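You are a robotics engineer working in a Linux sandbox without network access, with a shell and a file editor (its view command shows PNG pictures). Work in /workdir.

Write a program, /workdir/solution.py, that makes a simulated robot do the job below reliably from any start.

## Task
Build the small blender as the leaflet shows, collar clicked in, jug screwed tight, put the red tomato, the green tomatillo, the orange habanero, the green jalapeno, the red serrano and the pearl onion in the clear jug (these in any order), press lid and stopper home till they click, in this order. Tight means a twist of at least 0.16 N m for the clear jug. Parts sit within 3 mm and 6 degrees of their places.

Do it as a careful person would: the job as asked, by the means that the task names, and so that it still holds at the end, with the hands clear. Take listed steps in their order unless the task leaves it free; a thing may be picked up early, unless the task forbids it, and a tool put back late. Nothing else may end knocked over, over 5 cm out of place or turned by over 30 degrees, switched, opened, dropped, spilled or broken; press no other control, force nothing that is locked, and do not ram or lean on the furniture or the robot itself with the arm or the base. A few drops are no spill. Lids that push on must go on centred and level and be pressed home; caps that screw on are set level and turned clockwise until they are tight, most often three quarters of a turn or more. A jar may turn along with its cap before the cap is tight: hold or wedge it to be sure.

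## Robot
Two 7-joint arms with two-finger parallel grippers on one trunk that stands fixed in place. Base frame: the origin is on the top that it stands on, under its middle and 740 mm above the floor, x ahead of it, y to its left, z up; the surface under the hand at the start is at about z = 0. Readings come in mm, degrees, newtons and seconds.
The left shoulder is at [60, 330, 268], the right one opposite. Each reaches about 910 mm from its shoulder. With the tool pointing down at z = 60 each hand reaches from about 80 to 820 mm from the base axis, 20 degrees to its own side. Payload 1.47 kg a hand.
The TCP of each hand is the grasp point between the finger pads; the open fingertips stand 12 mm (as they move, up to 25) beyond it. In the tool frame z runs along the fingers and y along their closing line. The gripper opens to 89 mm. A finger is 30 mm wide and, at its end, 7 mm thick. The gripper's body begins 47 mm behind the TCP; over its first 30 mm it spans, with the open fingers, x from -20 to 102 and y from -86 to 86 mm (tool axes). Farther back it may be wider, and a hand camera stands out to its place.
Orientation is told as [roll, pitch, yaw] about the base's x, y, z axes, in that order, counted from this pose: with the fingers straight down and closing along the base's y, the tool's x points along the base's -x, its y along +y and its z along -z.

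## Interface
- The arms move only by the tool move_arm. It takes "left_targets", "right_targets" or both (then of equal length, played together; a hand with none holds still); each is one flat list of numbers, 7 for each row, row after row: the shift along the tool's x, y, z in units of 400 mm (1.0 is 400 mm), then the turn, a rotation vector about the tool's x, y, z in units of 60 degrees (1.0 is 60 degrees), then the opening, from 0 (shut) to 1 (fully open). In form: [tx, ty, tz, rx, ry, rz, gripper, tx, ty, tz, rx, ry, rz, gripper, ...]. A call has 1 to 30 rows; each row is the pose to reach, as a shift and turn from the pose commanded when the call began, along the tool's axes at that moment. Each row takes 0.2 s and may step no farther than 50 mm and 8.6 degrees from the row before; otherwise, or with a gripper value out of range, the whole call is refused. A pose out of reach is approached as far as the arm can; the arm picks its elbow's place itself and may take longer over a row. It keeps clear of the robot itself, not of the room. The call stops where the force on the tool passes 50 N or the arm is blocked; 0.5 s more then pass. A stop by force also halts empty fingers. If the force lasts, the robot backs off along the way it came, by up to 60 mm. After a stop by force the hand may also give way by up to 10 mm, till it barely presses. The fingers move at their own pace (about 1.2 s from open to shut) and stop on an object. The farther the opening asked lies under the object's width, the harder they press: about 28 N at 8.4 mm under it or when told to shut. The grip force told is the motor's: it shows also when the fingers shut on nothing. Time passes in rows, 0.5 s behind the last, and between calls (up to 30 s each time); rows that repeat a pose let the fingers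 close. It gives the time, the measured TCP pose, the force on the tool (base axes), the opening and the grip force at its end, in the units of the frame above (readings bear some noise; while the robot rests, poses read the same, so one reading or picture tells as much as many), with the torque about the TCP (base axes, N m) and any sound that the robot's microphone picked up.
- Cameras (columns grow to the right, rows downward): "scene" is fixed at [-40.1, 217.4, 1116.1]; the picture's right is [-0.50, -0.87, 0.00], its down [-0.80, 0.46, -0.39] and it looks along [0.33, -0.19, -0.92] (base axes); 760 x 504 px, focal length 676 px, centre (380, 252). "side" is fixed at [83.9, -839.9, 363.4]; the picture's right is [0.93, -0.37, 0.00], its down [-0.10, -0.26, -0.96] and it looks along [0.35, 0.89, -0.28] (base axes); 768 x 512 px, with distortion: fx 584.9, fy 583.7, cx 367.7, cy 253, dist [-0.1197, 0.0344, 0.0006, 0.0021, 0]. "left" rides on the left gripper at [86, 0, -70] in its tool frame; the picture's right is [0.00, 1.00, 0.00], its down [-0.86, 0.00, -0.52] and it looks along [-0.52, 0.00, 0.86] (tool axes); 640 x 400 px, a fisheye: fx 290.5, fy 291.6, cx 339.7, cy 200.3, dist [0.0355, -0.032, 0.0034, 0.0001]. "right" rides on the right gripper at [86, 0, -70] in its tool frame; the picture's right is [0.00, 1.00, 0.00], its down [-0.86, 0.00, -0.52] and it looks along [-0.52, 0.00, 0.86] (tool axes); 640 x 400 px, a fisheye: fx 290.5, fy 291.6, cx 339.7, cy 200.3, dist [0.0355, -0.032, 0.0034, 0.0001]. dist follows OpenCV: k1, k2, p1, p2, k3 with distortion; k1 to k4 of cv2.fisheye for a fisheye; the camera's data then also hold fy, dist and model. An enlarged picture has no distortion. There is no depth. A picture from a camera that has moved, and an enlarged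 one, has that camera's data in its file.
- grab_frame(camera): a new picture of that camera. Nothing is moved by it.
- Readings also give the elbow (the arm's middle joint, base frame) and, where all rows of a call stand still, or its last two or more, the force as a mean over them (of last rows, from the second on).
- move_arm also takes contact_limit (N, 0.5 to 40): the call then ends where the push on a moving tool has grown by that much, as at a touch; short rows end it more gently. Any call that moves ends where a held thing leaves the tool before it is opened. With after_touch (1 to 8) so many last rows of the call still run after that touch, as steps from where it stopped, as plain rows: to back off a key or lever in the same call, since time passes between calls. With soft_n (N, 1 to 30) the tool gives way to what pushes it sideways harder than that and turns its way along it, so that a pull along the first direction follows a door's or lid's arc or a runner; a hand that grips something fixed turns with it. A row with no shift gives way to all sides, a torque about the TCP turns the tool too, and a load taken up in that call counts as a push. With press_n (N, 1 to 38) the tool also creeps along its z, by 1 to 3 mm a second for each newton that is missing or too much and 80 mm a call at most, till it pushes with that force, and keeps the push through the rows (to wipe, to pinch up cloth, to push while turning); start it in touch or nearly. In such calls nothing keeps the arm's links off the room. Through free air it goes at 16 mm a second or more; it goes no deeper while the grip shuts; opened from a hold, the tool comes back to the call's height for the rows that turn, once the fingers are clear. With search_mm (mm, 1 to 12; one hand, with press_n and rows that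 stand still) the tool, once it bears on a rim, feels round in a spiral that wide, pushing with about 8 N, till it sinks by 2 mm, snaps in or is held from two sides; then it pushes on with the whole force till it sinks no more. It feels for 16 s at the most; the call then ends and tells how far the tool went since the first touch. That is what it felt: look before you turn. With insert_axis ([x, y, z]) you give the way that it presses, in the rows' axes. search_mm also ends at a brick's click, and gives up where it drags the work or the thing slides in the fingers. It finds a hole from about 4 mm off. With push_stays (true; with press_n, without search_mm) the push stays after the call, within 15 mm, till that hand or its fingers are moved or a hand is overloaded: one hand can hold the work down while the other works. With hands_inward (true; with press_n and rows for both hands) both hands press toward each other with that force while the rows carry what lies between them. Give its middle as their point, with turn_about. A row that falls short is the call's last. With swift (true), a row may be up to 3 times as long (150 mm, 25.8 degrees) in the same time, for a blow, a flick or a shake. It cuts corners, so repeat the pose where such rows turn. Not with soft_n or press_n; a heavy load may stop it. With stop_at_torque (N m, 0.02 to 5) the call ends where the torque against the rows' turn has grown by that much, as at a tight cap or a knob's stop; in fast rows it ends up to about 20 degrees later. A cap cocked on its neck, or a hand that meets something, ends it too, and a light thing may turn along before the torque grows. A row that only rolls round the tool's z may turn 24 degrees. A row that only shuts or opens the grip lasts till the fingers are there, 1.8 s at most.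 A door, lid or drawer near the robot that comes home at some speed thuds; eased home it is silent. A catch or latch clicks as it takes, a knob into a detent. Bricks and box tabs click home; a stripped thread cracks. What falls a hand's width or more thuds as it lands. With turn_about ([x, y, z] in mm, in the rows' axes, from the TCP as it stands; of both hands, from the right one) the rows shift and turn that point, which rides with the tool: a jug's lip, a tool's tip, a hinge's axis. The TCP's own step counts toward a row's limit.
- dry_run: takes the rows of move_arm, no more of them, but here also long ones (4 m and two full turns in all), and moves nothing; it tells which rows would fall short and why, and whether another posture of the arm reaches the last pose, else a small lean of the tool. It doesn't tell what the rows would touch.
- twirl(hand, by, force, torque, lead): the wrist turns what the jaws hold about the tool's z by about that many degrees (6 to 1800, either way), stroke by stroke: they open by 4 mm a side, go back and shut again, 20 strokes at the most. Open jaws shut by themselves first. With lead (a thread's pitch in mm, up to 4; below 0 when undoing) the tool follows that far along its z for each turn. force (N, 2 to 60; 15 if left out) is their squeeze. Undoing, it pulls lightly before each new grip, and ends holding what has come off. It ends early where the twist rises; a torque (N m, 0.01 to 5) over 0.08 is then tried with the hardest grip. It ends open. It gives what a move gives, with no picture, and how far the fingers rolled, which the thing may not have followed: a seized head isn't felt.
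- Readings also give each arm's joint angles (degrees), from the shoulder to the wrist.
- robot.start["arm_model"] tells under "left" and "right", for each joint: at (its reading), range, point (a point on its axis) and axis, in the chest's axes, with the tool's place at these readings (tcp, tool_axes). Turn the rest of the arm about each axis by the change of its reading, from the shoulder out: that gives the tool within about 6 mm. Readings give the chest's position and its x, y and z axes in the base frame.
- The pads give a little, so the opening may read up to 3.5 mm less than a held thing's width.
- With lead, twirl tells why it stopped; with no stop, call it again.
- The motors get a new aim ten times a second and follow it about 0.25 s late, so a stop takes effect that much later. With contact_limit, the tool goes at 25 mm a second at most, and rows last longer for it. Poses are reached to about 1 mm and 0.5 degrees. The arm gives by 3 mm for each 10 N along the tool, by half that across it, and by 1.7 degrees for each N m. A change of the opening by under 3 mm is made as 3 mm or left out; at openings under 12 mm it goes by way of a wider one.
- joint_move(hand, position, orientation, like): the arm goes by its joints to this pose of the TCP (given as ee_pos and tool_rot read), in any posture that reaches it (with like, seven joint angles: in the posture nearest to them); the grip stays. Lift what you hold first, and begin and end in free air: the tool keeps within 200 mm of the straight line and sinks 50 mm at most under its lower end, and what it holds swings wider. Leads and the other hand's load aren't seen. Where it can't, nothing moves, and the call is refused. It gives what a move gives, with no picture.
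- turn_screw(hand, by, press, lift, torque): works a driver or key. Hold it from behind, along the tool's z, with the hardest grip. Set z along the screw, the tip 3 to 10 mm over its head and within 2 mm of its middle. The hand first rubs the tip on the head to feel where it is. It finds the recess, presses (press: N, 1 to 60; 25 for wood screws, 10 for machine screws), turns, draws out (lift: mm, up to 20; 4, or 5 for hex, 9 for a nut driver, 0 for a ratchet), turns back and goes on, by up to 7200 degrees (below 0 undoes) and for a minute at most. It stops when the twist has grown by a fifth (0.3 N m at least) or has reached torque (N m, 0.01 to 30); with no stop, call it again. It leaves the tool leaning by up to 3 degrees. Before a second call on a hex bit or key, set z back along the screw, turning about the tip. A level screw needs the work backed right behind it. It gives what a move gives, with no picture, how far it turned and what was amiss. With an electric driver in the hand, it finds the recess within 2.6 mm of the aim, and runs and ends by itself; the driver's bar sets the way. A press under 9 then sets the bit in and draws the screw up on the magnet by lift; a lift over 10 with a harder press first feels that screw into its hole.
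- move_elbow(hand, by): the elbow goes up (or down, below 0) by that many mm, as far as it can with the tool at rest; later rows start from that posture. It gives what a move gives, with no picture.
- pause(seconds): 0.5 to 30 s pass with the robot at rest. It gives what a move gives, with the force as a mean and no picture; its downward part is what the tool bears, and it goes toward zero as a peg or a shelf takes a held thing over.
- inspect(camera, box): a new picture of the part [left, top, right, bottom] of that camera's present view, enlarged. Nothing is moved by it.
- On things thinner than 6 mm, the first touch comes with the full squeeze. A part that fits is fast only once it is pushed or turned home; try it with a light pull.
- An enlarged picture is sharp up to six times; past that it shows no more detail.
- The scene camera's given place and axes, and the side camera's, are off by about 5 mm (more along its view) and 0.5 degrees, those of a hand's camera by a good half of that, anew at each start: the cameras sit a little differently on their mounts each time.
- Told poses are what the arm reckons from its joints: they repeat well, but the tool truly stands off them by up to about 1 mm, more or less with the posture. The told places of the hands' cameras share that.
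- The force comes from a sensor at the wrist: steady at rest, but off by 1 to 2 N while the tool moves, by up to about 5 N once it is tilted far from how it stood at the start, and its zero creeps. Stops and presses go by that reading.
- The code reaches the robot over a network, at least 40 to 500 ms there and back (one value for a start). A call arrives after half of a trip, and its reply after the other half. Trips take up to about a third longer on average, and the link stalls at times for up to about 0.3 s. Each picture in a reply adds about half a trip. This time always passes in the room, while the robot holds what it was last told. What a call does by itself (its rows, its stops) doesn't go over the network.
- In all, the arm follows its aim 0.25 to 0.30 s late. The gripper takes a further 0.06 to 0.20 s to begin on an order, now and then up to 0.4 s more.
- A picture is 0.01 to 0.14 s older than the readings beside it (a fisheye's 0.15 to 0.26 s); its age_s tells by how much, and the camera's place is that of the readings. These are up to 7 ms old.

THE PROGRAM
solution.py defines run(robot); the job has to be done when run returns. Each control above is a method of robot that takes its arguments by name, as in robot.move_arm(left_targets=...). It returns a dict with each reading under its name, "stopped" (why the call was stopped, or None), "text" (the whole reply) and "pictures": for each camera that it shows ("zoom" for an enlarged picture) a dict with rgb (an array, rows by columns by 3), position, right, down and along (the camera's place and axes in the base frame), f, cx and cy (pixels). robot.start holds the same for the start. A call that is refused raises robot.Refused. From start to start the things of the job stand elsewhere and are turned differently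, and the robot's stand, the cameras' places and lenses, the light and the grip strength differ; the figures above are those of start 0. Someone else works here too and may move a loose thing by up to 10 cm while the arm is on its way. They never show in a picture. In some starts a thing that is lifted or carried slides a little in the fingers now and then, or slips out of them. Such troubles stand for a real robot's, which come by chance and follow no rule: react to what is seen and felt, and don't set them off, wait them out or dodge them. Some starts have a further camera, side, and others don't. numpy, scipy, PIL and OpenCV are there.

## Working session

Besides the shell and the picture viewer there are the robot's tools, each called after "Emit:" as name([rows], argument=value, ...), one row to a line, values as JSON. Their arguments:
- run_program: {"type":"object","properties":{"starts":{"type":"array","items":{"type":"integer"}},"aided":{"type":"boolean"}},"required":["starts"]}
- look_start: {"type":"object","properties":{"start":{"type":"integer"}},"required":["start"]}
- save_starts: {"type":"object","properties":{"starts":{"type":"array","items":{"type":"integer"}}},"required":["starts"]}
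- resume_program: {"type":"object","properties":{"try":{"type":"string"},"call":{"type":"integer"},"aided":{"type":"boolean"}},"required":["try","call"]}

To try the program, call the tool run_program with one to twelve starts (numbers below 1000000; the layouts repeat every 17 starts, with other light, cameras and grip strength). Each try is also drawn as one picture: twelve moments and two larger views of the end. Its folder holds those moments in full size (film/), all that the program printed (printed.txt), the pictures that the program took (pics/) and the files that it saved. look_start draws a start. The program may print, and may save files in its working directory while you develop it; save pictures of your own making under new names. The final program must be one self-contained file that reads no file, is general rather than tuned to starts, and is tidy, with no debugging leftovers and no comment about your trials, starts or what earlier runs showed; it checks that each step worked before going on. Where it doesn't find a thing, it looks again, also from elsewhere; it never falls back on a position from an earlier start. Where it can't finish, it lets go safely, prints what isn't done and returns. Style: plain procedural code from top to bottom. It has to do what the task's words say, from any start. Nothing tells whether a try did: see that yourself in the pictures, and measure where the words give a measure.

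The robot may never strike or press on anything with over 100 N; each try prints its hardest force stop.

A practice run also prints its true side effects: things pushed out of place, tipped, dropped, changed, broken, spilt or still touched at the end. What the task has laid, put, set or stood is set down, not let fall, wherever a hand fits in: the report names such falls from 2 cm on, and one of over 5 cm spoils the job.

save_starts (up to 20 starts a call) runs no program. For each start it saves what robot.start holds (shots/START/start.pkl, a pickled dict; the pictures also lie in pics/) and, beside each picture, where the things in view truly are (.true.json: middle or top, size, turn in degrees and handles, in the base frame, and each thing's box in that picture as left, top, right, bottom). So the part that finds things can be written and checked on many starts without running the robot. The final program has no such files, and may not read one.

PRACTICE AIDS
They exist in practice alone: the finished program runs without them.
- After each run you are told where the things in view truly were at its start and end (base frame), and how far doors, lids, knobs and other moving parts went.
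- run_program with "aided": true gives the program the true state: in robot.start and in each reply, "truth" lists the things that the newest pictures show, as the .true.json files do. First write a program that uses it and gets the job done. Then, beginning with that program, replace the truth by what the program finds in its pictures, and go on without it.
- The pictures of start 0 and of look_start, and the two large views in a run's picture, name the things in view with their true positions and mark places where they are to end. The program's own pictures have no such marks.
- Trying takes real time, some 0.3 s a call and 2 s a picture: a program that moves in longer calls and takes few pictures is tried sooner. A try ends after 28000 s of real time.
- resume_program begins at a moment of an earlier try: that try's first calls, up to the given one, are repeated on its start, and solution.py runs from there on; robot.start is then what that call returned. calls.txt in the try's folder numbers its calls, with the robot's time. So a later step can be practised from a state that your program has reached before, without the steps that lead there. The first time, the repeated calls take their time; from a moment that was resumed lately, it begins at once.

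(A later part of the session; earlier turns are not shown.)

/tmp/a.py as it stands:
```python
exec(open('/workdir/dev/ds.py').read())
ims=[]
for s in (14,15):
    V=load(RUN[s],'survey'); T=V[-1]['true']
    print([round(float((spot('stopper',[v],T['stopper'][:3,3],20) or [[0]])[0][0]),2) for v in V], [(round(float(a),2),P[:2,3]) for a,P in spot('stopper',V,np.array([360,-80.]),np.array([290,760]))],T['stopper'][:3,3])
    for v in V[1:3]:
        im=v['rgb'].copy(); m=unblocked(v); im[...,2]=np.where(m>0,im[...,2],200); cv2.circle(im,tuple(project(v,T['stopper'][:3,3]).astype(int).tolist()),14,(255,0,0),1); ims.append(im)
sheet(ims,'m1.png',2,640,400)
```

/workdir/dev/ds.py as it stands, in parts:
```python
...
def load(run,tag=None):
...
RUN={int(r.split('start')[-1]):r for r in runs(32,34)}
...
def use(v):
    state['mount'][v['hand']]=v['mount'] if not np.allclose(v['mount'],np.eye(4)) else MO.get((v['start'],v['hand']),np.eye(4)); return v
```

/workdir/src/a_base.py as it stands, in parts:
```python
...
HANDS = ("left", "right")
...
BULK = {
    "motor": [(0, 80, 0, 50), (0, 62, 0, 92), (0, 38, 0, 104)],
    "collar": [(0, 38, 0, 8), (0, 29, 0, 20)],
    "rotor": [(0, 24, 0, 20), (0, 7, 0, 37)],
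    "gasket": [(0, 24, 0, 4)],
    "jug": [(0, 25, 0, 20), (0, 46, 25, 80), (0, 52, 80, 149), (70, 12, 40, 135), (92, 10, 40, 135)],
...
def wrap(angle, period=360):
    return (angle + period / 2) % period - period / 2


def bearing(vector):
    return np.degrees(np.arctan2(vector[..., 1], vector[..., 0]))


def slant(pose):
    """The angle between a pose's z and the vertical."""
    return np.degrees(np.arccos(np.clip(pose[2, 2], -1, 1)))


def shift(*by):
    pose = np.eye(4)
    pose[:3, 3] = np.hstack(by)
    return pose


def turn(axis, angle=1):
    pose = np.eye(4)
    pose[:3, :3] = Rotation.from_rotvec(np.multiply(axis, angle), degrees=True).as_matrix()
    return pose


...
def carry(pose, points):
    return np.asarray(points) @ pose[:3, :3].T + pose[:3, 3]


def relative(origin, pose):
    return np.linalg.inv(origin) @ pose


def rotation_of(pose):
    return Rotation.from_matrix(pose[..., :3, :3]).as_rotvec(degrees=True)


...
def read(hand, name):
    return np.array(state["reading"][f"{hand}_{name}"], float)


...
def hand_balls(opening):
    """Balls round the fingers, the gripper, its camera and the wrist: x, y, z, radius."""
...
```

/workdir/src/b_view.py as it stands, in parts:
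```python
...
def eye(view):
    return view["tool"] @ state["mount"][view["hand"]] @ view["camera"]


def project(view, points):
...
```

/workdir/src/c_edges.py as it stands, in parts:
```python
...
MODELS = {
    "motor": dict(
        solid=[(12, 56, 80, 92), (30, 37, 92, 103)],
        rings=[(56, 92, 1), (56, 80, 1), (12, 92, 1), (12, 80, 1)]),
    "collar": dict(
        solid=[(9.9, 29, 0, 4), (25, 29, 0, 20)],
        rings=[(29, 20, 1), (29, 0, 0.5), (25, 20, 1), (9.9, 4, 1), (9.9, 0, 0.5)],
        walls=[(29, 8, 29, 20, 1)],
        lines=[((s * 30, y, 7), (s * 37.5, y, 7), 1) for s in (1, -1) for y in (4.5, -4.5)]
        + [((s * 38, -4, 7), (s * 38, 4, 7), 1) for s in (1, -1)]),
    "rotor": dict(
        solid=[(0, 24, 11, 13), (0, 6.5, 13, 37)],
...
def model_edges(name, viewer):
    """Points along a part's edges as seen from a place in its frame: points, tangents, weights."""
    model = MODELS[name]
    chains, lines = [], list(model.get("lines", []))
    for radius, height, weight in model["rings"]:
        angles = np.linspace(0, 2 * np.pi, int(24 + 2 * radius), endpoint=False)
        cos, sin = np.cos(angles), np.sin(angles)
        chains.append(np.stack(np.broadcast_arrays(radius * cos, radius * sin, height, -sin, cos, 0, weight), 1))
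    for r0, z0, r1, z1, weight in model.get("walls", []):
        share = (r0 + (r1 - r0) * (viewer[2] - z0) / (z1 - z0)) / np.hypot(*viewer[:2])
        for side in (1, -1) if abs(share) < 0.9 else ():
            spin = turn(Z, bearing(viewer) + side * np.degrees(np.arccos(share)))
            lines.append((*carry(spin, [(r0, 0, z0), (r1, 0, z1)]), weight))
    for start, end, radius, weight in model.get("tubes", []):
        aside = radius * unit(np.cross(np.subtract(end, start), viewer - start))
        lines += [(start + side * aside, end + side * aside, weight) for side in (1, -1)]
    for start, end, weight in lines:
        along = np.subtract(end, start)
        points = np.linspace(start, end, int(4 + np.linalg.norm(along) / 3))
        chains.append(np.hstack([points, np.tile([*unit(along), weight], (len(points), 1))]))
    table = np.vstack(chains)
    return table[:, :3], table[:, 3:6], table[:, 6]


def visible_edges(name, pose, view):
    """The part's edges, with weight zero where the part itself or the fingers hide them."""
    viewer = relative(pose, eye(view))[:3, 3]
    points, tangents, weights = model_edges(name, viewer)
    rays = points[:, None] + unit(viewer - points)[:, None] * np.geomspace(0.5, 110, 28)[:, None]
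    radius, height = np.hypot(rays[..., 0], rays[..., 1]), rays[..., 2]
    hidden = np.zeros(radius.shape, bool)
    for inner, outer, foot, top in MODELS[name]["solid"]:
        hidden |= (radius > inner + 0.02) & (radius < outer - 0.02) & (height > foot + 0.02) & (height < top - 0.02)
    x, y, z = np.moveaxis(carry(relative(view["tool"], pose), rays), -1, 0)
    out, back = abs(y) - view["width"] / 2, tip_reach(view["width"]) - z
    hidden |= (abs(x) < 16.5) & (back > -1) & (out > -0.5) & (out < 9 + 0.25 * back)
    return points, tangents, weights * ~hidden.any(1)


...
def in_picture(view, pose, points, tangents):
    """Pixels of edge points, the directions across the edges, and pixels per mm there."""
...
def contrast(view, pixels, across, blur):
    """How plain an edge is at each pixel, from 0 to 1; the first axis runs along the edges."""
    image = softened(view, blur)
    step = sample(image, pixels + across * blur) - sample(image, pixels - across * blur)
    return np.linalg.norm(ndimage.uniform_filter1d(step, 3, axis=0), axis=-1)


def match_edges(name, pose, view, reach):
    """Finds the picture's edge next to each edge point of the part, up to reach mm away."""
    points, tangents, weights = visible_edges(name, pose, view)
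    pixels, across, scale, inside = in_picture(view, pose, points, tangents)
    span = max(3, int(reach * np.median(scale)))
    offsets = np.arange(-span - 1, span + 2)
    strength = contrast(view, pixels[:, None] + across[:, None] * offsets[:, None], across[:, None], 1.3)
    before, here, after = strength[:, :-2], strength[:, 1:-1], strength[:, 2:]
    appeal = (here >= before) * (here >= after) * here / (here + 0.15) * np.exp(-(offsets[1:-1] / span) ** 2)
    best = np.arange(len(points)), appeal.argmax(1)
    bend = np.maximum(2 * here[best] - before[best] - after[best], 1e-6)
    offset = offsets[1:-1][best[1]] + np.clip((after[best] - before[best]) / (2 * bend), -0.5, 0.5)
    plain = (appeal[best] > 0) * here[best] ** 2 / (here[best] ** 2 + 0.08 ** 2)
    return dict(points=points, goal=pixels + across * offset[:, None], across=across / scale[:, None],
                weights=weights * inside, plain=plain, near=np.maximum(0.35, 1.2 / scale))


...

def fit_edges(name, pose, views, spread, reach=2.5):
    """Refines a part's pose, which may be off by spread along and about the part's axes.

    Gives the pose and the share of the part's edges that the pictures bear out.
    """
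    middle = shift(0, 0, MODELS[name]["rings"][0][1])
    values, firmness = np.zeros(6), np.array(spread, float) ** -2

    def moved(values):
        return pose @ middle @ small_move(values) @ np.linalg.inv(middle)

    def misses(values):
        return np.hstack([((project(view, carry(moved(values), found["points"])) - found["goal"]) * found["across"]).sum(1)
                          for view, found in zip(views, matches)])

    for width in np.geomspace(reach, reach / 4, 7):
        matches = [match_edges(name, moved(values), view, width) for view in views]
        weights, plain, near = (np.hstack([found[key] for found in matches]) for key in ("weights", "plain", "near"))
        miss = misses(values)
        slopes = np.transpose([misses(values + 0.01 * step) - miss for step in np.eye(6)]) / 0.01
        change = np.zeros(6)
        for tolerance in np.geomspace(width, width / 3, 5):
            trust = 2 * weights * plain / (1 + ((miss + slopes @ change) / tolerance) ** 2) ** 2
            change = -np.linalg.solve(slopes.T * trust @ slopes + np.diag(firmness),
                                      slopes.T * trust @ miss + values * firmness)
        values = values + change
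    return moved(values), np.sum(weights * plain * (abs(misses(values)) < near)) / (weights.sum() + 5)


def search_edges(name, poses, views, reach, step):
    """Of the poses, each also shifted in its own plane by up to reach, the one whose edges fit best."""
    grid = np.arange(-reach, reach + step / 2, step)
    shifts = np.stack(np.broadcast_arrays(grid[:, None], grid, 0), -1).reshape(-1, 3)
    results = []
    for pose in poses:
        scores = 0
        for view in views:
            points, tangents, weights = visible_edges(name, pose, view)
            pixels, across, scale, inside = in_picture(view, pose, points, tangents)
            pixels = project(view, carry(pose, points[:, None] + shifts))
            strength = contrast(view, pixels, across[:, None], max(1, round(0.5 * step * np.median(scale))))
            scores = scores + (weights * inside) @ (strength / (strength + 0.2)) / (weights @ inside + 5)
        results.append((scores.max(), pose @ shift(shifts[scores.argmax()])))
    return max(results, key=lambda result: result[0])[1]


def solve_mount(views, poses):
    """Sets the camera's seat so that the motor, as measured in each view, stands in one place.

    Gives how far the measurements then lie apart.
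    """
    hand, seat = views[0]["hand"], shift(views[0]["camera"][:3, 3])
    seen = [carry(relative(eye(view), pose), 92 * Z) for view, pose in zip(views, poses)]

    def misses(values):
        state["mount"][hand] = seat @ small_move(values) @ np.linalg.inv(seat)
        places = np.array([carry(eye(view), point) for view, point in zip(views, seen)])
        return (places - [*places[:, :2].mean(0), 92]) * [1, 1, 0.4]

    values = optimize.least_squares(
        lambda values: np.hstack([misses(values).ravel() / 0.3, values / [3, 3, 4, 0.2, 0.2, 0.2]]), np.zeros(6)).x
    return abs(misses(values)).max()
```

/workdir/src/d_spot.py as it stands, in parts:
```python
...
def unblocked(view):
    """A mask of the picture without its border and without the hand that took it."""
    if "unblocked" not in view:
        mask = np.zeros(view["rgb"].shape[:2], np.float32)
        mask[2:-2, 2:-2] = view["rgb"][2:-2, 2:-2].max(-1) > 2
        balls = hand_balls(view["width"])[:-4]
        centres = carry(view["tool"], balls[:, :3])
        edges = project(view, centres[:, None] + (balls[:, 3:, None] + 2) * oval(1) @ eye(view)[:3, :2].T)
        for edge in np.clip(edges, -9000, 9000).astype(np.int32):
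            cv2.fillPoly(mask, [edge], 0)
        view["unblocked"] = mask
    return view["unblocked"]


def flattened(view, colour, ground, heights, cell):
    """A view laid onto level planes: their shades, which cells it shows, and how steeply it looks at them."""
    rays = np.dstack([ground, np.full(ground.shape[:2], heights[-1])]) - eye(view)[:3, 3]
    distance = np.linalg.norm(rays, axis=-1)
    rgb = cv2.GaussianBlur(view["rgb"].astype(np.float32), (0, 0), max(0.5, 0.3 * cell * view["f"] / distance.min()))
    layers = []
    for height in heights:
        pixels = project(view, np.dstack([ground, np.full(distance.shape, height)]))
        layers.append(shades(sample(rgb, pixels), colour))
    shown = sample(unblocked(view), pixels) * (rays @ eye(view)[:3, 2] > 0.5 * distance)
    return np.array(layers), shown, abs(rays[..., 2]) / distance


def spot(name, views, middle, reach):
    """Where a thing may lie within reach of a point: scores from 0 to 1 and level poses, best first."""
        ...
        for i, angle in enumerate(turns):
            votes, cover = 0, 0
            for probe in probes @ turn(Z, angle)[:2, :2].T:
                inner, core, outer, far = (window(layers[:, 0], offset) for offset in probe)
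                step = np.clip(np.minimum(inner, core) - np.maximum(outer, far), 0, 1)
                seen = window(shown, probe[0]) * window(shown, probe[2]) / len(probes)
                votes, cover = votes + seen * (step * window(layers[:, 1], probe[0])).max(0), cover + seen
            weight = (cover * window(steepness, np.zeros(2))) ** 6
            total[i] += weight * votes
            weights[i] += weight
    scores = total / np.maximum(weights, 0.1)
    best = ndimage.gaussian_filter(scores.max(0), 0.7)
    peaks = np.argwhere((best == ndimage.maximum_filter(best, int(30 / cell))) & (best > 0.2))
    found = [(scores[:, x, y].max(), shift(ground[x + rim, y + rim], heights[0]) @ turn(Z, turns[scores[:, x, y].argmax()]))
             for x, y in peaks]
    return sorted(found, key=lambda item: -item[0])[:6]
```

View /workdir/my/m1.png

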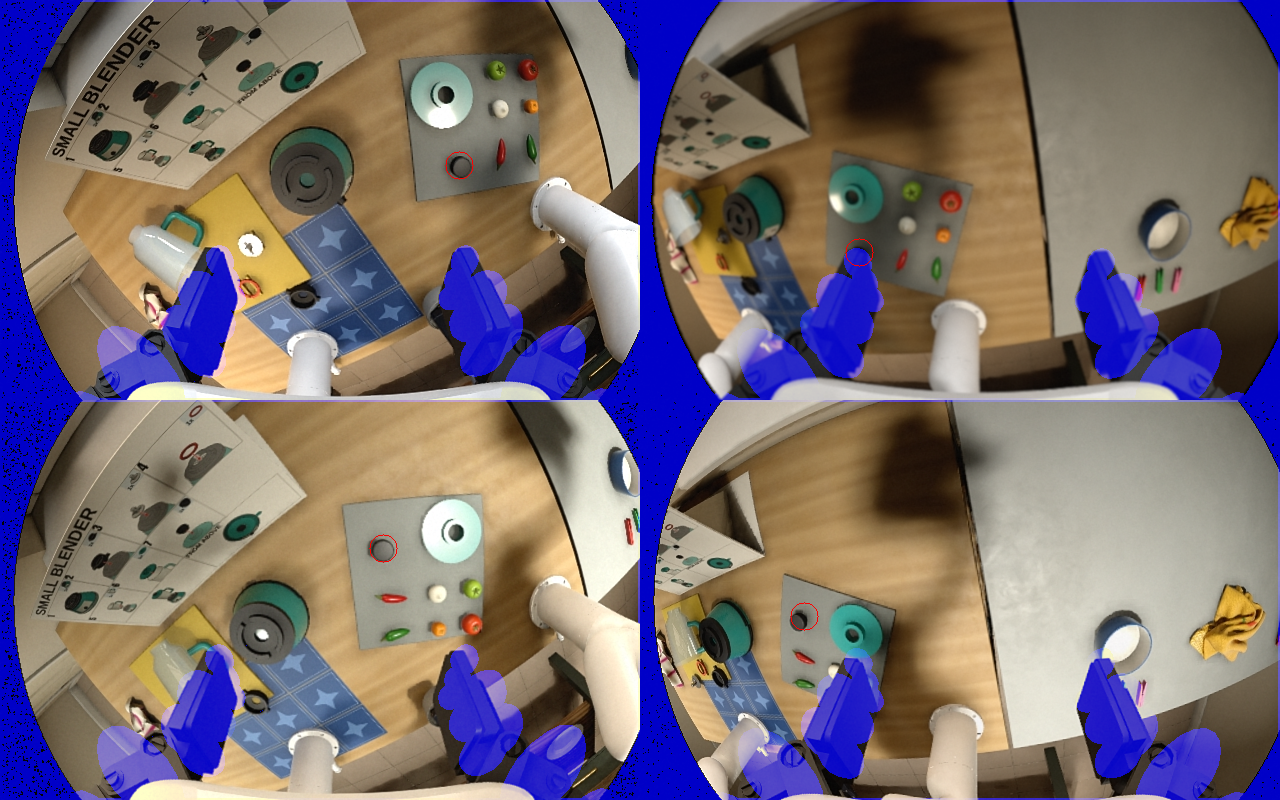

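```bash
cd /workdir && python3 - <<'E'
s=open('src/d_spot.py').read()
s=s.replace('''        mask[2:-2, 2:-2] = view["rgb"][2:-2, 2:-2].max(-1) > 2
''','''        mask[2:-2, 2:-2] = 1
''')
s=s.replace('''        balls = hand_balls(view["width"])[:-4]
''','''        balls = np.vstack([hand_balls(view["width"])[:-4], [(18, y, -62, 14) for y in range(-50, 51, 10)]])
''')
s=s.replace("(balls[:, 3:, None] + 2)","(balls[:, 3:, None] + 4)")
s=s.replace('''            total[i] += weight * votes
''','''            total[i] += weight * ndimage.maximum_filter(votes, 1 + 2 * int(7 / cell) * (len(views) > 1))
''')
s=s.replace("scores.max(0), 0.7)","scores.max(0), 0.7 if len(views) == 1 else 5 / cell)")
s=s.replace("rays @ eye(view)[:3, 2] > 0.5 * distance","rays @ eye(view)[:3, 2] > 0.55 * distance")
open('src/d_spot.py','w').write(s)
E
export OMP_NUM_THREADS=1 OPENBLAS_NUM_THREADS=1; python3 dev/t11.py | cut -c1-200
cat > dev/t13.py <<'E'
exec(open('/workdir/dev/ds.py').read())
from multiprocessing import Pool
def pol(r,a,z): return (r*np.cos(np.radians(a)),r*np.sin(np.radians(a)),z)
H=12
MODELS['socket']=dict(solid=[],rings=[],lines=[(pol(30.5,a+s*H,103),pol(36.5,a+s*H,103),1) for a in(0,180) for s in(1,-1)]+[(pol(r,a-8,103),pol(r,a+8,103),-0.7) for a in(0,180) for r in(30.2,37.3)])
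def yaw_scores(views,poses):
    yaws=np.arange(0,180,1.); out=[]
    for v,P in zip(views,poses):
        sc=[]
        for y in yaws:
            Q=shift(P[:3,3])@turn(Z,y)
            p,t,w=visible_edges('socket',Q,v); px,ac,scale,ins=in_picture(v,Q,p,t)
            st=contrast(v,px[:,None],ac[:,None],2)[:,0]
            sc.append((w*ins)@(st/(st+0.2))/20)
        out.append(sc)
    return yaws,np.array(out)
def one(s):
    res=[]
    for h in HANDS:
        V=[use(v) for v in load(RUN[s],'cal motor') if v['hand']==h]
        if not V: continue
        PS=[]
        for v in V:
            T=v['true']['motor']; P=search_edges('motor',[T],[v],6,1); P,sup=fit_edges('motor',P,[v],[2,2,2,.3,.3,.01]); PS.append(P)
        yaws,sc=yaw_scores(V,PS); ty=bearing(V[-1]['true']['motor'][:,0])
        tot=sc[:3].sum(0); b=yaws[tot.argmax()]; sec=tot[abs(wrap(yaws-b,180))>8].max()
        res.append(f"{s}{h[0]} err {wrap(b-ty,180):.0f} {tot.max():.2f}/{sec:.2f} each "+' '.join(f"{wrap(yaws[x.argmax()]-ty,180):.0f}" for x in sc))
    return ' | '.join(res)
for r in Pool(2).map(one,range(17)): print(r)
E
python3 dev/t13.py
```

```text
motor     t=0.1 true min 0.57 med 0.80 err max 8 | false max 0.56 med 0.47 | 14:0.57/0.50jug 13:0.67/0.52jug 4:0.80/0.56jug 10:0.71/0.43serr
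collar    t=0.2 true min 0.88 med 0.97 err max 11 | false max 0.69 med 0.60 | 14:0.89/0.69255,-776 12:0.90/0.67255,-779 15:0.90/0.65255,-680 5:0.98/0.67stop
rotor     t=0.1 true min 0.00 med 0.99 err max 7 | false max 0.72 med 0.66 | 15:0.00/0.61haba 12:0.76/0.67290,643 8:0.77/0.66toma 6:0.80/0.66296,-393
gasket    t=0.3 true min 0.47 med 0.91 err max 7 | false max 0.50 med 0.49 | 12:0.47/0.49toma 15:0.65/0.46toma 0:0.79/0.50toma 14:0.80/0.50toma
jug       t=0.8 true min 0.70 med 0.81 err max 19 | false max 0.59 med 0.54 | 2:0.70/0.55lid 5:0.71/0.51moto 11:0.77/0.55lid 13:0.81/0.56moto
lid       t=0.1 true min 0.00 med 0.80 err max 12 | false max 0.53 med 0.45 | 16:0.00/0.51moto 4:0.80/0.53moto 8:0.75/0.46moto 2:0.70/0.39moto
stopper   t=0.2 true min 0.00 med 0.88 err max 21 | false max 1.00 med 0.83 | 15:0.00/0.87357,664 9:0.00/0.80648,-332 12:0.80/0.96360,568 1:0.77/0.88coll
tomato    t=0.1 true min 0.75 med 0.90 err max 14 | false max 0.68 med 0.55 | 13:0.85/0.68100,-800 2:0.75/0.55serr 3:0.86/0.63serr 11:0.89/0.65serr
tomatillo t=0.1 true min 0.97 med 0.99 err max 8 | false max 0.29 med 0.00 | 15:0.99/0.29344,472 8:0.98/0.26328,-108 16:0.97/0.00 0:0.98/0.00
onion     t=0.1 true min 0.94 med 1.00 err max 8 | false max 0.83 med 0.78 | 15:0.94/0.83396,680 8:1.00/0.82136,-16 9:0.99/0.81180,43 13:1.00/0.81moto
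habanero  t=0.1 true min 0.00 med 0.99 err max 13 | false max 0.79 med 0.65 | 11:0.00/0.75coll 3:0.53/0.6396,-253 9:1.00/0.79jug 4:0.93/0.69363,543
jalapeno  t=0.5 true min 0.00 med 0.98 err max 12 | false max 0.71 med 0.33 | 3:0.00/0.41606,-257 14:0.99/0.7187,-812 4:0.99/0.6687,-815 12:0.96/0.5690,-812
serrano   t=0.5 true min 0.86 med 0.98 err max 7 | false max 0.92 med 0.75 | 4:0.94/0.92279,586 3:0.86/0.78toma 11:0.87/0.76toma 8:1.00/0.85225,343
leaflet   t=0.1 true min 0.82 med 0.86 err max 19 | false max 0.76 med 0.65 | 16:0.84/0.76520,-136 15:0.82/0.73520,352 10:0.85/0.69504,8 9:0.85/0.68504,-112
0l err 0 1.24/0.12 each -1 -1 0 0 -1 | 0r err -1 1.11/0.04 each -3 0 -2 -2 -1
1l err 0 1.27/0.07 each 0 0 0 -1 -1 | 1r err 0 1.12/0.15 each -1 3 0 -1 1
2l err -1 0.90/0.19 each -1 1 -1 -2 -2 | 2r err -1 1.22/0.11 each -1 0 -1 2 0
3l err -1 1.37/0.02 each -1 -2 -2 -2 -2 | 3r err 1 1.24/0.14 each 0 2 0 -2 -1
4l err -1 1.13/0.15 each -2 -1 1 1 -2 | 4r err -1 1.14/0.16 each -1 2 0 -2 1
5l err 0 1.19/0.02 each -2 1 0 1 2 | 5r err 0 1.58/-0.07 each 0 0 0 -1 -1
6l err -1 1.18/0.12 each -1 1 -1 2 -3 | 6r err 0 1.20/0.15 each 1 0 -1 -3 -1
7l err 1 1.22/0.13 each 2 0 1 1 2 | 7r err 1 1.04/0.10 each 0 1 -1 -1 1
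8l err 1 0.95/0.12 each -1 -1 1 3 -2 | 8r err 1 1.37/0.16 each 1 1 -2 2 -2
9l err 1 0.96/0.29 each 2 1 -1 -1 0 | 9r err 1 1.10/0.22 each 1 1 -1 1 1
10l err 0 0.89/0.25 each 0 -1 1 2 -2 | 10r err -1 0.90/0.06 each -1 -2 1 2 -2
11l err -1 1.08/0.20 each -2 -1 -2 -1 0 | 11r err 0 1.32/0.08 each 1 0 0 -2 -1
12l err 1 1.12/0.08 each 1 1 0 0 2 | 12r err 0 1.36/-0.06 each 0 0 0 -1 -1
13l err 0 1.08/0.03 each -1 -3 0 2 2 | 13r err -2 1.04/0.13 each -2 1 -3 -2 -1
14l err -1 1.39/0.25 each -1 -1 1 -1 2 | 14r err -1 1.06/0.06 each -1 0 -3 2 -1
15l err 2 0.91/0.04 each 2 0 0 -3 -3 | 15r err -1 0.62/0.02 each 2 -4 1 -3 -1
16l err 0 1.25/0.05 each 0 0 2 -2 -2 | 16r err -1 1.17/0.12 each -1 2 -2 1 -2
```

```bash
cd /workdir && for H in 10 14; do sed "s/^H=12/H=$H/" dev/t13.py > /tmp/a.py; python3 /tmp/a.py | head -4; done; for f in t7 t8 t9 t10; do echo "## $f"; cat dev/$f.py; done
```

```text
0l err 4 0.99/0.78 each 4 4 3 4 -3 | 0r err -5 0.96/0.67 each -3 -5 -4 -4 1
1l err -2 0.93/0.24 each -2 4 5 5 4 | 1r err 3 0.96/0.34 each 3 3 4 -4 4
2l err 3 0.82/0.28 each -4 4 2 3 -4 | 2r err 3 0.94/0.25 each 5 3 4 -4 2
3l err 4 1.07/0.78 each -4 5 4 -4 -2 | 3r err 3 1.04/0.26 each -3 4 3 -4 1
0l err -1 1.31/0.20 each 0 1 -1 0 0 | 0r err -1 1.54/0.17 each -1 -1 0 0 -1
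1l err 1 1.26/0.17 each 2 0 0 1 0 | 1r err 1 1.19/0.17 each -1 1 0 0 0
2l err -1 1.25/0.24 each 0 -1 -1 0 0 | 2r err 1 1.39/0.15 each 1 0 1 0 -2
3l err 0 1.61/0.08 each 0 -1 0 0 0 | 3r err -1 1.40/0.14 each -1 0 -1 0 0
## t7
exec(open('/workdir/dev/ds.py').read())
ims=[];lab=[]
for n,ss in (('collar',(0,2,5,14)),('rotor',(2,6,8,9)),('stopper',(5,12,13,15))):
    for s in ss:
        V=load(RUN[s],'(look|hover) '+n); use(V[0]); P=V[-1]['true'][n]
        tl=[np.eye(4)]+[turn(carry(turn(Z,a),X),t) for t in ((7,) if n=='collar' else (30,) if n=='rotor' else ()) for a in range(0,360,30)]
        m=shift(0,0,12)
        P=search_edges(n,[P@m@T@np.linalg.inv(m) for T in tl],V,6,1)
        P,q=fit_edges(n,P,V,[2,2,3,5,5,2 if n=='collar' else .01]); ims.append(draw(V[-1],n,P)[70:570,70:570]); lab.append(f'{s} q{q:.2f} tilt {slant(P):.1f}/{V[-1]["raw"][n]["tilt"]}')
sheet(ims,'m1.png',4,400,labels=lab)
## t8
exec(open('/workdir/dev/ds.py').read())
ims=[];lab=[]
for s in (0,8,13):
    V=load(RUN[s],'(look|hover) jug'); use(V[0]); P=V[-1]['true']['jug']; v=V[-1]
    P1,q=fit_edges('jug',P,[v],[2,2,2,2,2,.01],reach=4); print(s,q,relative(P,P1)[:3,3],rotation_of(relative(P,P1)),P1[:3,3],slant(P1))
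    e=relative(P1,eye(v))[:3,3]
    for ang in (bearing(e)+90,0):
        zz,xx=np.meshgrid(np.arange(-10,160,.25),np.arange(-65,110,.25))
        pts=carry(P1@turn(Z,ang),np.stack([xx,0*xx,zz],-1)); im=sample(v['rgb'],project(v,pts)); im=np.ascontiguousarray((255*(im/255.)**.7).astype(np.uint8))
        for z in range(0,160,10):
            for x in range(-60,110,10): cv2.circle(im,(int((z+10)*4),int((x+65)*4)),2 if z%50==0 and x%50==0 else 1,(255,0,255),-1)
        ims.append(im); lab.append(s)
sheet(ims[0::2]+ims[1:2],'m1.png',2,700)
## t9
exec(open('/workdir/dev/dims2.py').read())
def build(d):
    MODELS['jug'].update(rings=[(d[0],d[1],1),(d[2],0,1)],walls=[(d[3],33,d[4],147,1),(d[5],14,d[6],29,1),(d[2],1,d[2],11,1)],
      tubes=[((60,0,d[7]),(78,0,d[8]),d[9],1),((d[10],0,75),(d[11],0,118),d[12],1),((64,0,d[13]),(78,0,d[14]),d[9],1)])
S=[]
for s in range(17):
    if s in (1,6,10,9): continue
    V=load(RUN[s],'(look|hover) jug'); S.append(dict(views=V[-1:],pose=V[-1]['true']['jug']@shift(-1,1.6,0),s=s))
solve('jug',build,[52.5,149,24,42.3,52.3,26,40,56,59,7,88,89,8,134,134],S,[1.5,1.5,1.5,1,1,6],7,4)
ims=[]
for x in S:
    P=x['fit']; print(x['s'],round(x['q'],2),'z foot/mid',P[2,3].round(1),carry(P,[0,0,75])[2].round(1),'tilt',slant(P).round(1),'handle dip',np.degrees(np.arcsin(P[2,0])).round(1),relative(x['pose'],P)[:3,3])
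    ims.append(draw(use(x['views'][0]),'jug',P))
sheet(ims[:8],'m1.png',4,400)
## t10
exec(open('/workdir/dev/ds.py').read())
import collections
ring=lambda r,z,n=12:np.array([(r*np.cos(a),r*np.sin(a),z) for a in np.linspace(0,6.28,n,endpoint=False)])
PT={'motor':ring(46,92),'collar':ring(20,15),'rotor':ring(18,13),'gasket':ring(21.3,3),'lid':ring(45,13),'stopper':ring(8,24),'tomato':ring(12,24),'tomatillo':ring(11,21),'onion':ring(8,22),'habanero':ring(7,20),'jalapeno':np.array([(x,0,14) for x in range(-8,9,2)]),'serrano':np.array([(x,0,11) for x in range(-8,9,2)]),'jug':np.array([(0,0,z) for z in range(50,130,8)])}
D=collections.defaultdict(list)
for s in range(17):
    for v in load(RUN[s],'survey'):
        use(v); rgb=v['rgb'].astype(np.float32)
        def col(P):
            px=project(v,P)
            if px[:,1].max()>235 or px[:,1].min()<8 or px[:,0].min()<90 or px[:,0].max()>590: return None
            return np.median(sample(rgb,px[None])[0],0)
        g=np.stack(np.meshgrid(np.arange(150,500,10),np.arange(-600,500,10),[0]),-1).reshape(-1,3); px=project(v,g); ok=(px[:,1]<235)&(px[:,1]>8)&(px[:,0]>90)&(px[:,0]<590)
        c=sample(rgb,px[ok][None])[0]; hsv=cv2.cvtColor(c[None]/255,cv2.COLOR_RGB2HSV)[0]; wood=np.median(c[(hsv[:,0]>20)&(hsv[:,0]<42)&(hsv[:,1]>.25)&(hsv[:,1]<.7)],0)
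        white=np.median(rgb[385:398,250:430].reshape(-1,3),0)
        D['wood'].append((wood,wood)); D['white'].append((white,wood))
        for n,P in PT.items():
            if n in v['true']:
                c=col(carry(v['true'][n],P))
                if c is not None: D[n].append((c,wood))
        for n,k,P in (('yellow','gasket',ring(34,-8)),('grey','onion',ring(33,0)),('handle','jug',np.array([(88,0,z) for z in range(75,120,5)])@turn(Z,-6)[:3,:3].T)):
            c=col(carry(v['true'][k],P))
            if c is not None: D[n].append((c,wood))
for n,L in D.items():
    c=np.array([l[0] for l in L]); w=np.array([l[1] for l in L]); hsv=cv2.cvtColor(c[None]/255,cv2.COLOR_RGB2HSV)[0]
    c2=(c/w*[150,112,70]).astype(np.float32); h2=cv2.cvtColor(c2[None]/255,cv2.COLOR_RGB2HSV)[0]
    P=lambda a,f=1:np.round(np.percentile(a,[0,10,50,90,100])*f).astype(int)
    print(f'{n:10s}{len(L):3d} hue',P((hsv[:,0]+40)%360-40),'sat',P(hsv[:,1],100),'V',P(hsv[:,2],255),'| wb hue',P((h2[:,0]+40)%360-40),'sat',P(h2[:,1],100),'V',P(h2[:,2],255))
```

```bash
cd /workdir && cat > src/e_sight.py <<'E'


# ---------------------------------------------------------------- measuring things where they lie

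def tipped(angle, count):
    """No tilt, and a tilt by that angle in each of count directions."""
    return [np.eye(4)] + [turn(carry(turn(Z, way), X), angle) for way in np.arange(count) * 360 / count]


def resting_poses(name, place):
    """The poses in which a part may rest at a spotted place."""
    x, y = place[:2, 3]
    if name == "jug":
        return [shift(x, y, 54) @ turn(Z, bearing(place[:3, 0]) + yaw) @ turn(Y, lean) @ turn(Z, roll) @ shift(0, 0, -75)
                for yaw in (-8, -4, 0, 4, 8) for lean in (85, 90) for roll in (-60, 60)]
    feet, tilts, yaws = {
        "motor": ((-6, 0, 6), tipped(0, 0), [0]),
        "collar": ((5,), tipped(7, 6), range(0, 180, 20)),
        "rotor": ((7,), tipped(30, 12), [0]),
        "gasket": ((4, 16), tipped(12, 6), [0]),
    }.get(name, ((6,), tipped(7, 6), [0]))
    return [shift(x, y, foot + 12) @ tilt @ turn(Z, yaw) @ shift(0, 0, -12) for foot in feet for tilt in tilts for yaw in yaws]


def measure(name, poses, view, reach=9):
    """A part's pose from its edges, starting from the likeliest of the poses; None if they don't show."""
    spread = {"motor": [3, 3, 4, 0.3, 0.3, 0.01], "collar": [3, 3, 4, 4, 4, 8], "rotor": [3, 3, 4, 4, 4, 0.01],
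              "jug": [4, 4, 4, 3, 3, 6]}.get(name, [3, 3, 4, 2, 2, 0.01])
    pose = search_edges(name, poses, [view], reach, 2.5 if name == "jug" else 1.5)
    pose, support = fit_edges(name, pose, [view], spread, 4 if name == "jug" else 2.5)
    return pose, support
E
python3 - <<'E'
s=open('/workdir/src/c_edges.py').read()
s=s.replace('''    shifts = np.stack(np.broadcast_arrays(grid[:, None], grid, 0), -1).reshape(-1, 3)
''','''    shifts = np.stack(np.broadcast_arrays(grid[:, None], grid, 0), -1).reshape(-1, 3)
''')
s=s.replace("pixels = project(view, carry(pose, points[:, None] + shifts))","pixels = project(view, carry(pose, points)[:, None] + shifts)")
s=s.replace("results.append((scores.max(), pose @ shift(shifts[scores.argmax()])))","results.append((scores.max(), shift(shifts[scores.argmax()]) @ pose))")
s=s.replace("each also shifted in its own plane by up to reach","each also shifted level by up to reach")
open('/workdir/src/c_edges.py','w').write(s)
E
cat > dev/t14.py <<'E'
exec(open('/workdir/dev/ds.py').read())
import time
from multiprocessing import Pool
names=sys.argv[1].split(',') if len(sys.argv)>1 else list(MODELS)
def mid(n,P): return carry(P,[0,0,{'jug':75,'motor':92}.get(n,12)])
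def one(s):
    out=[]
    V=load(RUN[s],'look|hover')
    for i,v in enumerate(V):
        if not v['tag'].startswith('look'): continue
        use(v); T=v['true']; n0=v['tag'].split()[1]; c=mid(n0,T[n0])+[15,-10,0]
        for n in names:
            for k,(sc,P) in enumerate(spot(n,[v],c,110)[:2]):
                true=np.linalg.norm(P[:2,3]-mid(n,T[n])[:2])<25
                if sc<0.45 or (true and n!=n0): continue
                t=time.time(); Q,sup=measure(n,resting_poses(n,P),v); t=time.time()-t
                if not true:
                    if np.linalg.norm(mid(n,Q)-mid(n,T[n]))>15:
                        d={k:np.linalg.norm(mid(k,T[k])[:2]-P[:2,3]) for k in BULK}; k=min(d,key=d.get); out.append((n,'false',s,sup,sc,k[:4] if d[k]<60 else '?'))
                    continue
                def rec(tag,Q,sup,T):
                    e=mid(n,Q)-mid(n,T[n]); ye=wrap(bearing(Q[:,0])-bearing(T[n][:,0]),180) if n=='collar' else np.linalg.norm(rotation_of(relative(Q,T[n]))) if n=='jug' else 0
                    out.append((n,tag,s,sup,np.linalg.norm(e[:2]),e[2],ye,slant(Q)-v['raw'][n]['tilt'],t))
                rec('look',Q,sup,T)
                if i+1<len(V) and V[i+1]['tag']=='hover '+n:
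                    h=use(V[i+1]); Q,sup=measure(n,[Q]+([] if n=='jug' else resting_poses(n,shift(mid(n,Q)))),h,6); rec('hover',Q,sup,h['true']); use(v)
    return out
R=sum(Pool(2).map(one,range(17)),[])
for n in names:
    for tag in ('look','hover'):
        g=[r for r in R if r[:2]==(n,tag)]
        if not g: continue
        def top(k,f=abs,m=2): return ' '.join(f"{r[2]}:{r[k]:.{2 if k==3 else 1}f}" for r in sorted(g,key=lambda r:-f(r[k]))[:m])
        print(f"{n:8s}{tag:6s}n={len(g)} t={np.mean([r[8] for r in g]):.1f} sup {np.median([r[3] for r in g]):.2f} low",top(3,lambda x:-x,3),'| xy',top(4),'| z',top(5),'| yaw',top(6),'| tilt',top(7))
    print('     false',' '.join(f"{r[2]}:{r[3]:.2f}({r[4]:.2f}){r[5]}" for r in sorted([r for r in R if r[:2]==(n,'false')],key=lambda r:-r[3])[:6]))
E
export OMP_NUM_THREADS=1 OPENBLAS_NUM_THREADS=1; time python3 dev/t14.py
```

```text
motor   look  n=17 t=0.0 sup 0.84 low 13:0.77 7:0.81 0:0.81 | xy 14:1.6 2:1.0 | z 7:-0.9 4:-0.7 | yaw 0:0.0 1:0.0 | tilt 14:0.1 16:0.1
     false 16:0.18(0.50)jug 13:0.16(0.48)jug 7:0.15(0.51)jug 0:0.14(0.49)jug 2:0.14(0.48)jug 9:0.13(0.46)jug
collar  look  n=17 t=0.4 sup 0.83 low 16:0.55 5:0.74 1:0.75 | xy 10:4.4 12:1.2 | z 12:-1.7 5:-1.5 | yaw 1:58.3 7:-50.6 | tilt 10:1.4 5:1.3
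collar  hover n=17 t=0.4 sup 0.87 low 16:0.67 2:0.75 5:0.75 | xy 10:1.0 6:0.8 | z 10:-0.5 8:0.3 | yaw 1:57.2 7:-50.3 | tilt 10:0.8 7:0.4
     false 11:0.32(0.47)? 8:0.31(0.46)coll 13:0.30(0.64)? 4:0.29(0.59)? 16:0.27(0.58)coll 16:0.27(0.64)coll
rotor   look  n=17 t=0.1 sup 0.90 low 1:0.44 6:0.68 12:0.76 | xy 10:4.0 6:3.3 | z 9:-1.7 14:-1.5 | yaw 0:0.0 1:0.0 | tilt 2:34.1 9:32.5
rotor   hover n=17 t=0.1 sup 0.87 low 15:0.78 6:0.79 9:0.81 | xy 6:3.0 10:1.5 | z 10:-1.2 14:-1.1 | yaw 0:0.0 1:0.0 | tilt 15:2.2 10:0.7
     false 6:0.61(0.55)coll 5:0.59(0.56)coll 0:0.57(0.52)coll 1:0.57(0.56)coll 11:0.56(0.56)coll 12:0.55(0.54)coll
gasket  look  n=17 t=0.1 sup 0.75 low 0:0.69 4:0.69 2:0.69 | xy 10:4.1 3:2.9 | z 13:-10.7 6:-10.2 | yaw 0:0.0 1:0.0 | tilt 2:12.5 3:12.3
gasket  hover n=17 t=0.1 sup 0.75 low 12:0.65 15:0.66 7:0.68 | xy 13:2.6 15:2.4 | z 6:-1.5 11:-1.2 | yaw 0:0.0 1:0.0 | tilt 11:12.4 4:12.4
     false 14:0.40(0.51)toma 11:0.38(0.49)toma 15:0.37(0.45)toma 16:0.36(0.48)toma 5:0.35(0.46)toma 0:0.35(0.46)toma
lid     look  n=17 t=0.0 sup 0.92 low 14:0.83 12:0.86 10:0.87 | xy 6:1.9 13:1.8 | z 10:1.3 0:1.2 | yaw 0:0.0 1:0.0 | tilt 10:0.6 2:0.4
lid     hover n=17 t=0.0 sup 0.87 low 10:0.76 14:0.80 16:0.82 | xy 1:1.2 3:1.2 | z 11:0.6 7:0.6 | yaw 0:0.0 1:0.0 | tilt 14:0.4 15:0.3
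     false 
stopper look  n=17 t=0.0 sup 0.75 low 10:0.33 5:0.37 1:0.63 | xy 5:9.5 10:9.2 | z 1:-3.0 10:-2.5 | yaw 0:0.0 1:0.0 | tilt 12:7.5 5:7.5
stopper hover n=17 t=0.0 sup 0.64 low 10:0.32 5:0.35 16:0.49 | xy 5:11.9 16:3.0 | z 16:-2.3 5:-2.2 | yaw 0:0.0 1:0.0 | tilt 16:7.4 10:7.2
     false 14:0.46(0.57)toma 7:0.43(0.64)coll 6:0.42(0.66)roto 12:0.41(0.49)toma 2:0.40(0.74)? 7:0.40(0.65)lid
jug     look  n=17 t=0.1 sup 0.61 low 1:0.14 14:0.16 15:0.23 | xy 15:17.3 1:17.0 | z 13:5.7 11:4.2 | yaw 14:12.6 1:10.9 | tilt 1:5.7 13:4.5
jug     hover n=17 t=0.1 sup 0.63 low 1:0.14 14:0.17 15:0.25 | xy 1:17.2 15:15.5 | z 12:4.0 1:3.9 | yaw 1:12.2 14:10.7 | tilt 1:7.8 14:4.9
     false 4:0.40(0.46)onio 8:0.34(0.52)stop 14:0.34(0.55)stop 15:0.34(0.52)stop 1:0.33(0.53)stop 0:0.33(0.53)stop
real	1m2.455s
user	2m1.100s
sys	0m1.624s
```

```bash
cd /workdir && python3 - <<'E'
s=open('/workdir/src/c_edges.py').read()
a=s.index('def search_edges'); b=s.index('def solve_mount')
s=s[:a]+'''def search_edges(name, pose, view, reach, step):
    """The level shift of a pose, by up to reach, at which the part's edges fit best: score and pose."""
    grid = np.arange(-reach, reach + step / 2, step)
    shifts = np.stack(np.broadcast_arrays(grid[:, None], grid, 0), -1).reshape(-1, 3)
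    points, tangents, weights = visible_edges(name, pose, view)
    pixels, across, scale, inside = in_picture(view, pose, points, tangents)
    pixels = project(view, carry(pose, points)[:, None] + shifts)
    strength = contrast(view, pixels, across[:, None], max(1, round(0.5 * step * np.median(scale))))
    scores = (weights * inside) @ (strength / (strength + 0.2)) / (abs(weights) @ inside + 5)
    return scores.max(), shift(shifts[scores.argmax()]) @ pose


def find_slots(name, pose, view):
    """How well the collar's tabs or the motor's slots show at each degree of half a turn."""
    return np.array([search_edges(name, pose @ turn(Z, yaw), view, 0, 0.8)[0] for yaw in range(180)])


'''+s[b:]
s=s.replace('''    "collar": dict(
        solid=[(9.9, 29, 0, 4), (25, 29, 0, 20)],
        rings=[(29, 20, 1), (29, 0, 0.5), (25, 20, 1), (9.9, 4, 1), (9.9, 0, 0.5)],
        walls=[(29, 8, 29, 20, 1)],
        lines=[((s * 30, y, 7), (s * 37.5, y, 7), 1) for s in (1, -1) for y in (4.5, -4.5)]
        + [((s * 38, -4, 7), (s * 38, 4, 7), 1) for s in (1, -1)]),
''','''    "slots": dict(
        lines=[((s * 29.6, y * 7.4, 103), (s * 35.4, y * 8.8, 103), 1) for s in (1, -1) for y in (1, -1)]
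        + [((x, -4.5, 103), (x, 4.5, 103), -0.7) for x in (-37, -30, 30, 37)]),
    "collar": dict(
        solid=[(9.9, 29, 0, 4), (25, 29, 0, 20)],
        rings=[(29, 20, 1), (29, 0, 0.5), (25, 20, 1), (9.9, 4, 1), (9.9, 0, 0.5)],
        walls=[(29, 8, 29, 20, 1)]),
    "tabs": dict(
        solid=[(0, 29, 0, 20)],
        lines=[((s * 30.5, y, 7), (s * 37.5, y, 7), 1) for s in (1, -1) for y in (4.5, -4.5)]
        + [((s * 38, -4, 7), (s * 38, 4, 7), 1) for s in (1, -1)]),
''')
s=s.replace('''        solid=[],
''','')
s=s.replace('in model["rings"]:','in model.get("rings", []):').replace('in MODELS[name]["solid"]:','in MODELS[name].get("solid", []):')
s=s.replace('def fit_edges(name, pose, views, spread, reach=2.5):','def fit_edges(name, pose, view, spread, reach=2.5):')
s=s.replace('''        return np.hstack([((project(view, carry(moved(values), found["points"])) - found["goal"]) * found["across"]).sum(1)
                          for view, found in zip(views, matches)])
''','''        return ((project(view, carry(moved(values), points)) - goal) * across).sum(1)
''')
s=s.replace('''        matches = [match_edges(name, moved(values), view, width) for view in views]
        weights, plain, near = (np.hstack([found[key] for found in matches]) for key in ("weights", "plain", "near"))
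''','''        points, goal, across, weights, plain, near = match_edges(name, moved(values), view, width)
''')
s=s.replace('''    return dict(points=points, goal=pixels + across * offset[:, None], across=across / scale[:, None],
                weights=weights * inside, plain=plain, near=np.maximum(0.35, 1.2 / scale))
''','''    goal, near = pixels + across * offset[:, None], np.maximum(0.35, 1.2 / scale)
    return points, goal, across / scale[:, None], weights * inside, plain, near
''')
s=s.replace("edges that the pictures bear out","edges that the picture bears out")
open('/workdir/src/c_edges.py','w').write(s)
s=open('/workdir/src/e_sight.py').read()
a=s.index('def resting_poses')
s=s[:a]+'''def resting_poses(name, place):
    """The poses in which a part may rest at a spotted place."""
    x, y = place[:2, 3]
    if name == "jug":
        return [shift(x, y, 54) @ turn(Z, bearing(place[:3, 0]) + yaw) @ turn(Y, lean) @ turn(Z, roll) @ shift(0, 0, -75)
                for yaw in range(-15, 16, 3) for lean in (85, 90) for roll in (-60, 60)]
    feet, tilts = {"motor": ((0, -6, 6), tipped(0, 0)), "rotor": ((7,), tipped(30, 12)),
                   "gasket": ((16, 8, 0), tipped(0, 0))}.get(name, ((8, 0), tipped(7, 6)))
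    return [shift(x, y, foot + 12) @ tilt @ shift(0, 0, -12) for tilt in tilts for foot in feet]


def measure(name, poses, view, reach=9):
    """A part's pose from its edges, starting from the first and the likeliest of the poses, and its support."""
    lean = {"motor": 0.3, "collar": 4, "rotor": 4, "gasket": 3, "jug": 3}.get(name, 1.5)
    spread = [3, 3, 4, lean, lean, 6 if name == "jug" else 0.01]
    coarse = 1.6 if name == "jug" else 1
    starts = [search_edges(name, pose, view, reach * coarse, 1.5 * coarse) for pose in poses]
    starts = starts[:1] + sorted(starts[1:], key=lambda start: -start[0])[:7]
    fits = [fit_edges(name, pose, view, spread, 2.5 * coarse) for _, pose in starts]
    pose, support = max(fits, key=lambda fit: fit[1] - 0.008 * min(slant(fit[0]), 10))
    if name == "collar":
        pose = pose @ turn(Z, find_slots("tabs", pose, view).argmax())
    return pose, support
'''
open('/workdir/src/e_sight.py','w').write(s)
E
export OMP_NUM_THREADS=1 OPENBLAS_NUM_THREADS=1; time python3 dev/t14.py
```

```text
multiprocessing.pool.RemoteTraceback: 
"""
Traceback (most recent call last):
  File "/workdir/dev/t14.py", line 13, in one
    for k,(sc,P) in enumerate(spot(n,[v],c,110)[:2]):
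                              ~~~~^^^^^^^^^^^^^
  File "src", line 669, in spot
KeyError: 'slots'
"""

The above exception was the direct cause of the following exception:

Traceback (most recent call last):
  File "/workdir/dev/t14.py", line 28, in <module>
    R=sum(Pool(2).map(one,range(17)),[])
          ~~~~~~~~~~~^^^^^^^^^^^^^^^
KeyError: 'slots'

real	0m0.931s
user	0m1.200s
sys	0m0.152s
```

```bash
cd /workdir && sed -i "s/else list(MODELS)/else [n for n in MODELS if n in BULK]/" dev/t14.py; export OMP_NUM_THREADS=1 OPENBLAS_NUM_THREADS=1; time python3 dev/t14.py
```

```text
motor   look  n=17 t=0.1 sup 0.84 low 13:0.77 7:0.81 0:0.81 | xy 14:1.6 2:1.0 | z 7:-0.9 1:-0.6 | yaw 0:0.0 1:0.0 | tilt 14:0.1 15:0.1
     false 16:0.18(0.50)jug 13:0.16(0.48)jug 1:0.16(0.47)jug 7:0.16(0.51)jug 2:0.16(0.48)jug 0:0.15(0.49)jug
collar  look  n=17 t=0.3 sup 0.89 low 16:0.59 5:0.78 1:0.81 | xy 10:4.3 7:1.2 | z 8:-1.5 6:-1.4 | yaw 13:-2.0 16:1.2 | tilt 10:1.1 12:1.0
collar  hover n=17 t=0.3 sup 0.90 low 16:0.70 5:0.76 2:0.77 | xy 10:1.0 6:0.8 | z 10:-0.5 15:0.3 | yaw 1:57.0 12:3.9 | tilt 10:0.8 7:0.4
     false 11:0.34(0.47)? 13:0.33(0.64)? 8:0.30(0.46)coll 11:0.29(0.48)? 16:0.29(0.64)coll 9:0.28(0.49)?
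rotor   look  n=17 t=0.1 sup 0.91 low 6:0.68 12:0.84 5:0.85 | xy 10:4.0 6:3.3 | z 14:-1.5 13:-1.4 | yaw 0:0.0 1:0.0 | tilt 6:-3.1 10:1.3
rotor   hover n=17 t=0.1 sup 0.87 low 15:0.78 6:0.79 9:0.82 | xy 6:3.0 10:1.5 | z 10:-1.2 11:-1.1 | yaw 0:0.0 1:0.0 | tilt 15:2.2 10:0.7
     false 9:0.62(0.55)coll 1:0.61(0.56)coll 6:0.61(0.55)coll 6:0.59(0.58)coll 5:0.59(0.56)coll 8:0.58(0.57)coll
gasket  look  n=17 t=0.0 sup 0.80 low 12:0.71 6:0.74 15:0.75 | xy 10:4.1 3:1.7 | z 9:-3.5 8:-3.5 | yaw 0:0.0 1:0.0 | tilt 9:1.3 15:0.9
gasket  hover n=17 t=0.0 sup 0.92 low 5:0.86 15:0.90 0:0.90 | xy 0:1.1 8:0.8 | z 16:-0.5 6:-0.4 | yaw 0:0.0 1:0.0 | tilt 3:0.6 13:0.5
     false 15:0.42(0.45)toma 0:0.41(0.46)toma 16:0.37(0.48)toma 9:0.35(0.53)toma 6:0.34(0.48)toma 11:0.33(0.49)toma
lid     look  n=17 t=0.2 sup 0.93 low 14:0.86 12:0.87 10:0.87 | xy 6:1.9 13:1.6 | z 14:1.5 10:1.3 | yaw 0:0.0 1:0.0 | tilt 14:0.8 12:0.6
lid     hover n=17 t=0.2 sup 0.87 low 10:0.76 14:0.80 16:0.83 | xy 1:1.2 3:1.2 | z 11:0.5 10:0.5 | yaw 0:0.0 1:0.0 | tilt 5:0.4 12:0.3
     false 
stopper look  n=17 t=0.1 sup 0.78 low 10:0.38 5:0.41 16:0.69 | xy 10:9.4 5:8.3 | z 10:-9.2 5:-8.0 | yaw 0:0.0 1:0.0 | tilt 8:7.3 3:0.8
stopper hover n=17 t=0.1 sup 0.80 low 5:0.59 10:0.60 8:0.76 | xy 14:1.6 16:1.4 | z 5:1.5 15:-0.9 | yaw 0:0.0 1:0.0 | tilt 5:6.3 13:1.1
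     false 12:0.55(0.49)toma 6:0.48(0.66)roto 1:0.48(0.46)? 3:0.48(0.65)lid 10:0.47(0.64)toma 14:0.46(0.57)toma
jug     look  n=17 t=0.4 sup 0.65 low 1:0.34 14:0.35 15:0.36 | xy 14:6.1 1:5.9 | z 14:-9.6 1:7.5 | yaw 1:9.7 7:8.6 | tilt 1:6.1 15:3.8
jug     hover n=17 t=0.4 sup 0.62 low 14:0.37 5:0.53 6:0.54 | xy 14:7.0 11:3.1 | z 14:-8.4 12:4.0 | yaw 11:8.9 7:8.5 | tilt 10:-1.4 9:1.1
     false 15:0.40(0.52)stop 4:0.39(0.46)onio 14:0.38(0.55)stop 1:0.38(0.53)stop 5:0.37(0.51)stop 8:0.37(0.52)stop
real	1m38.914s
user	3m13.756s
sys	0m1.625s
```

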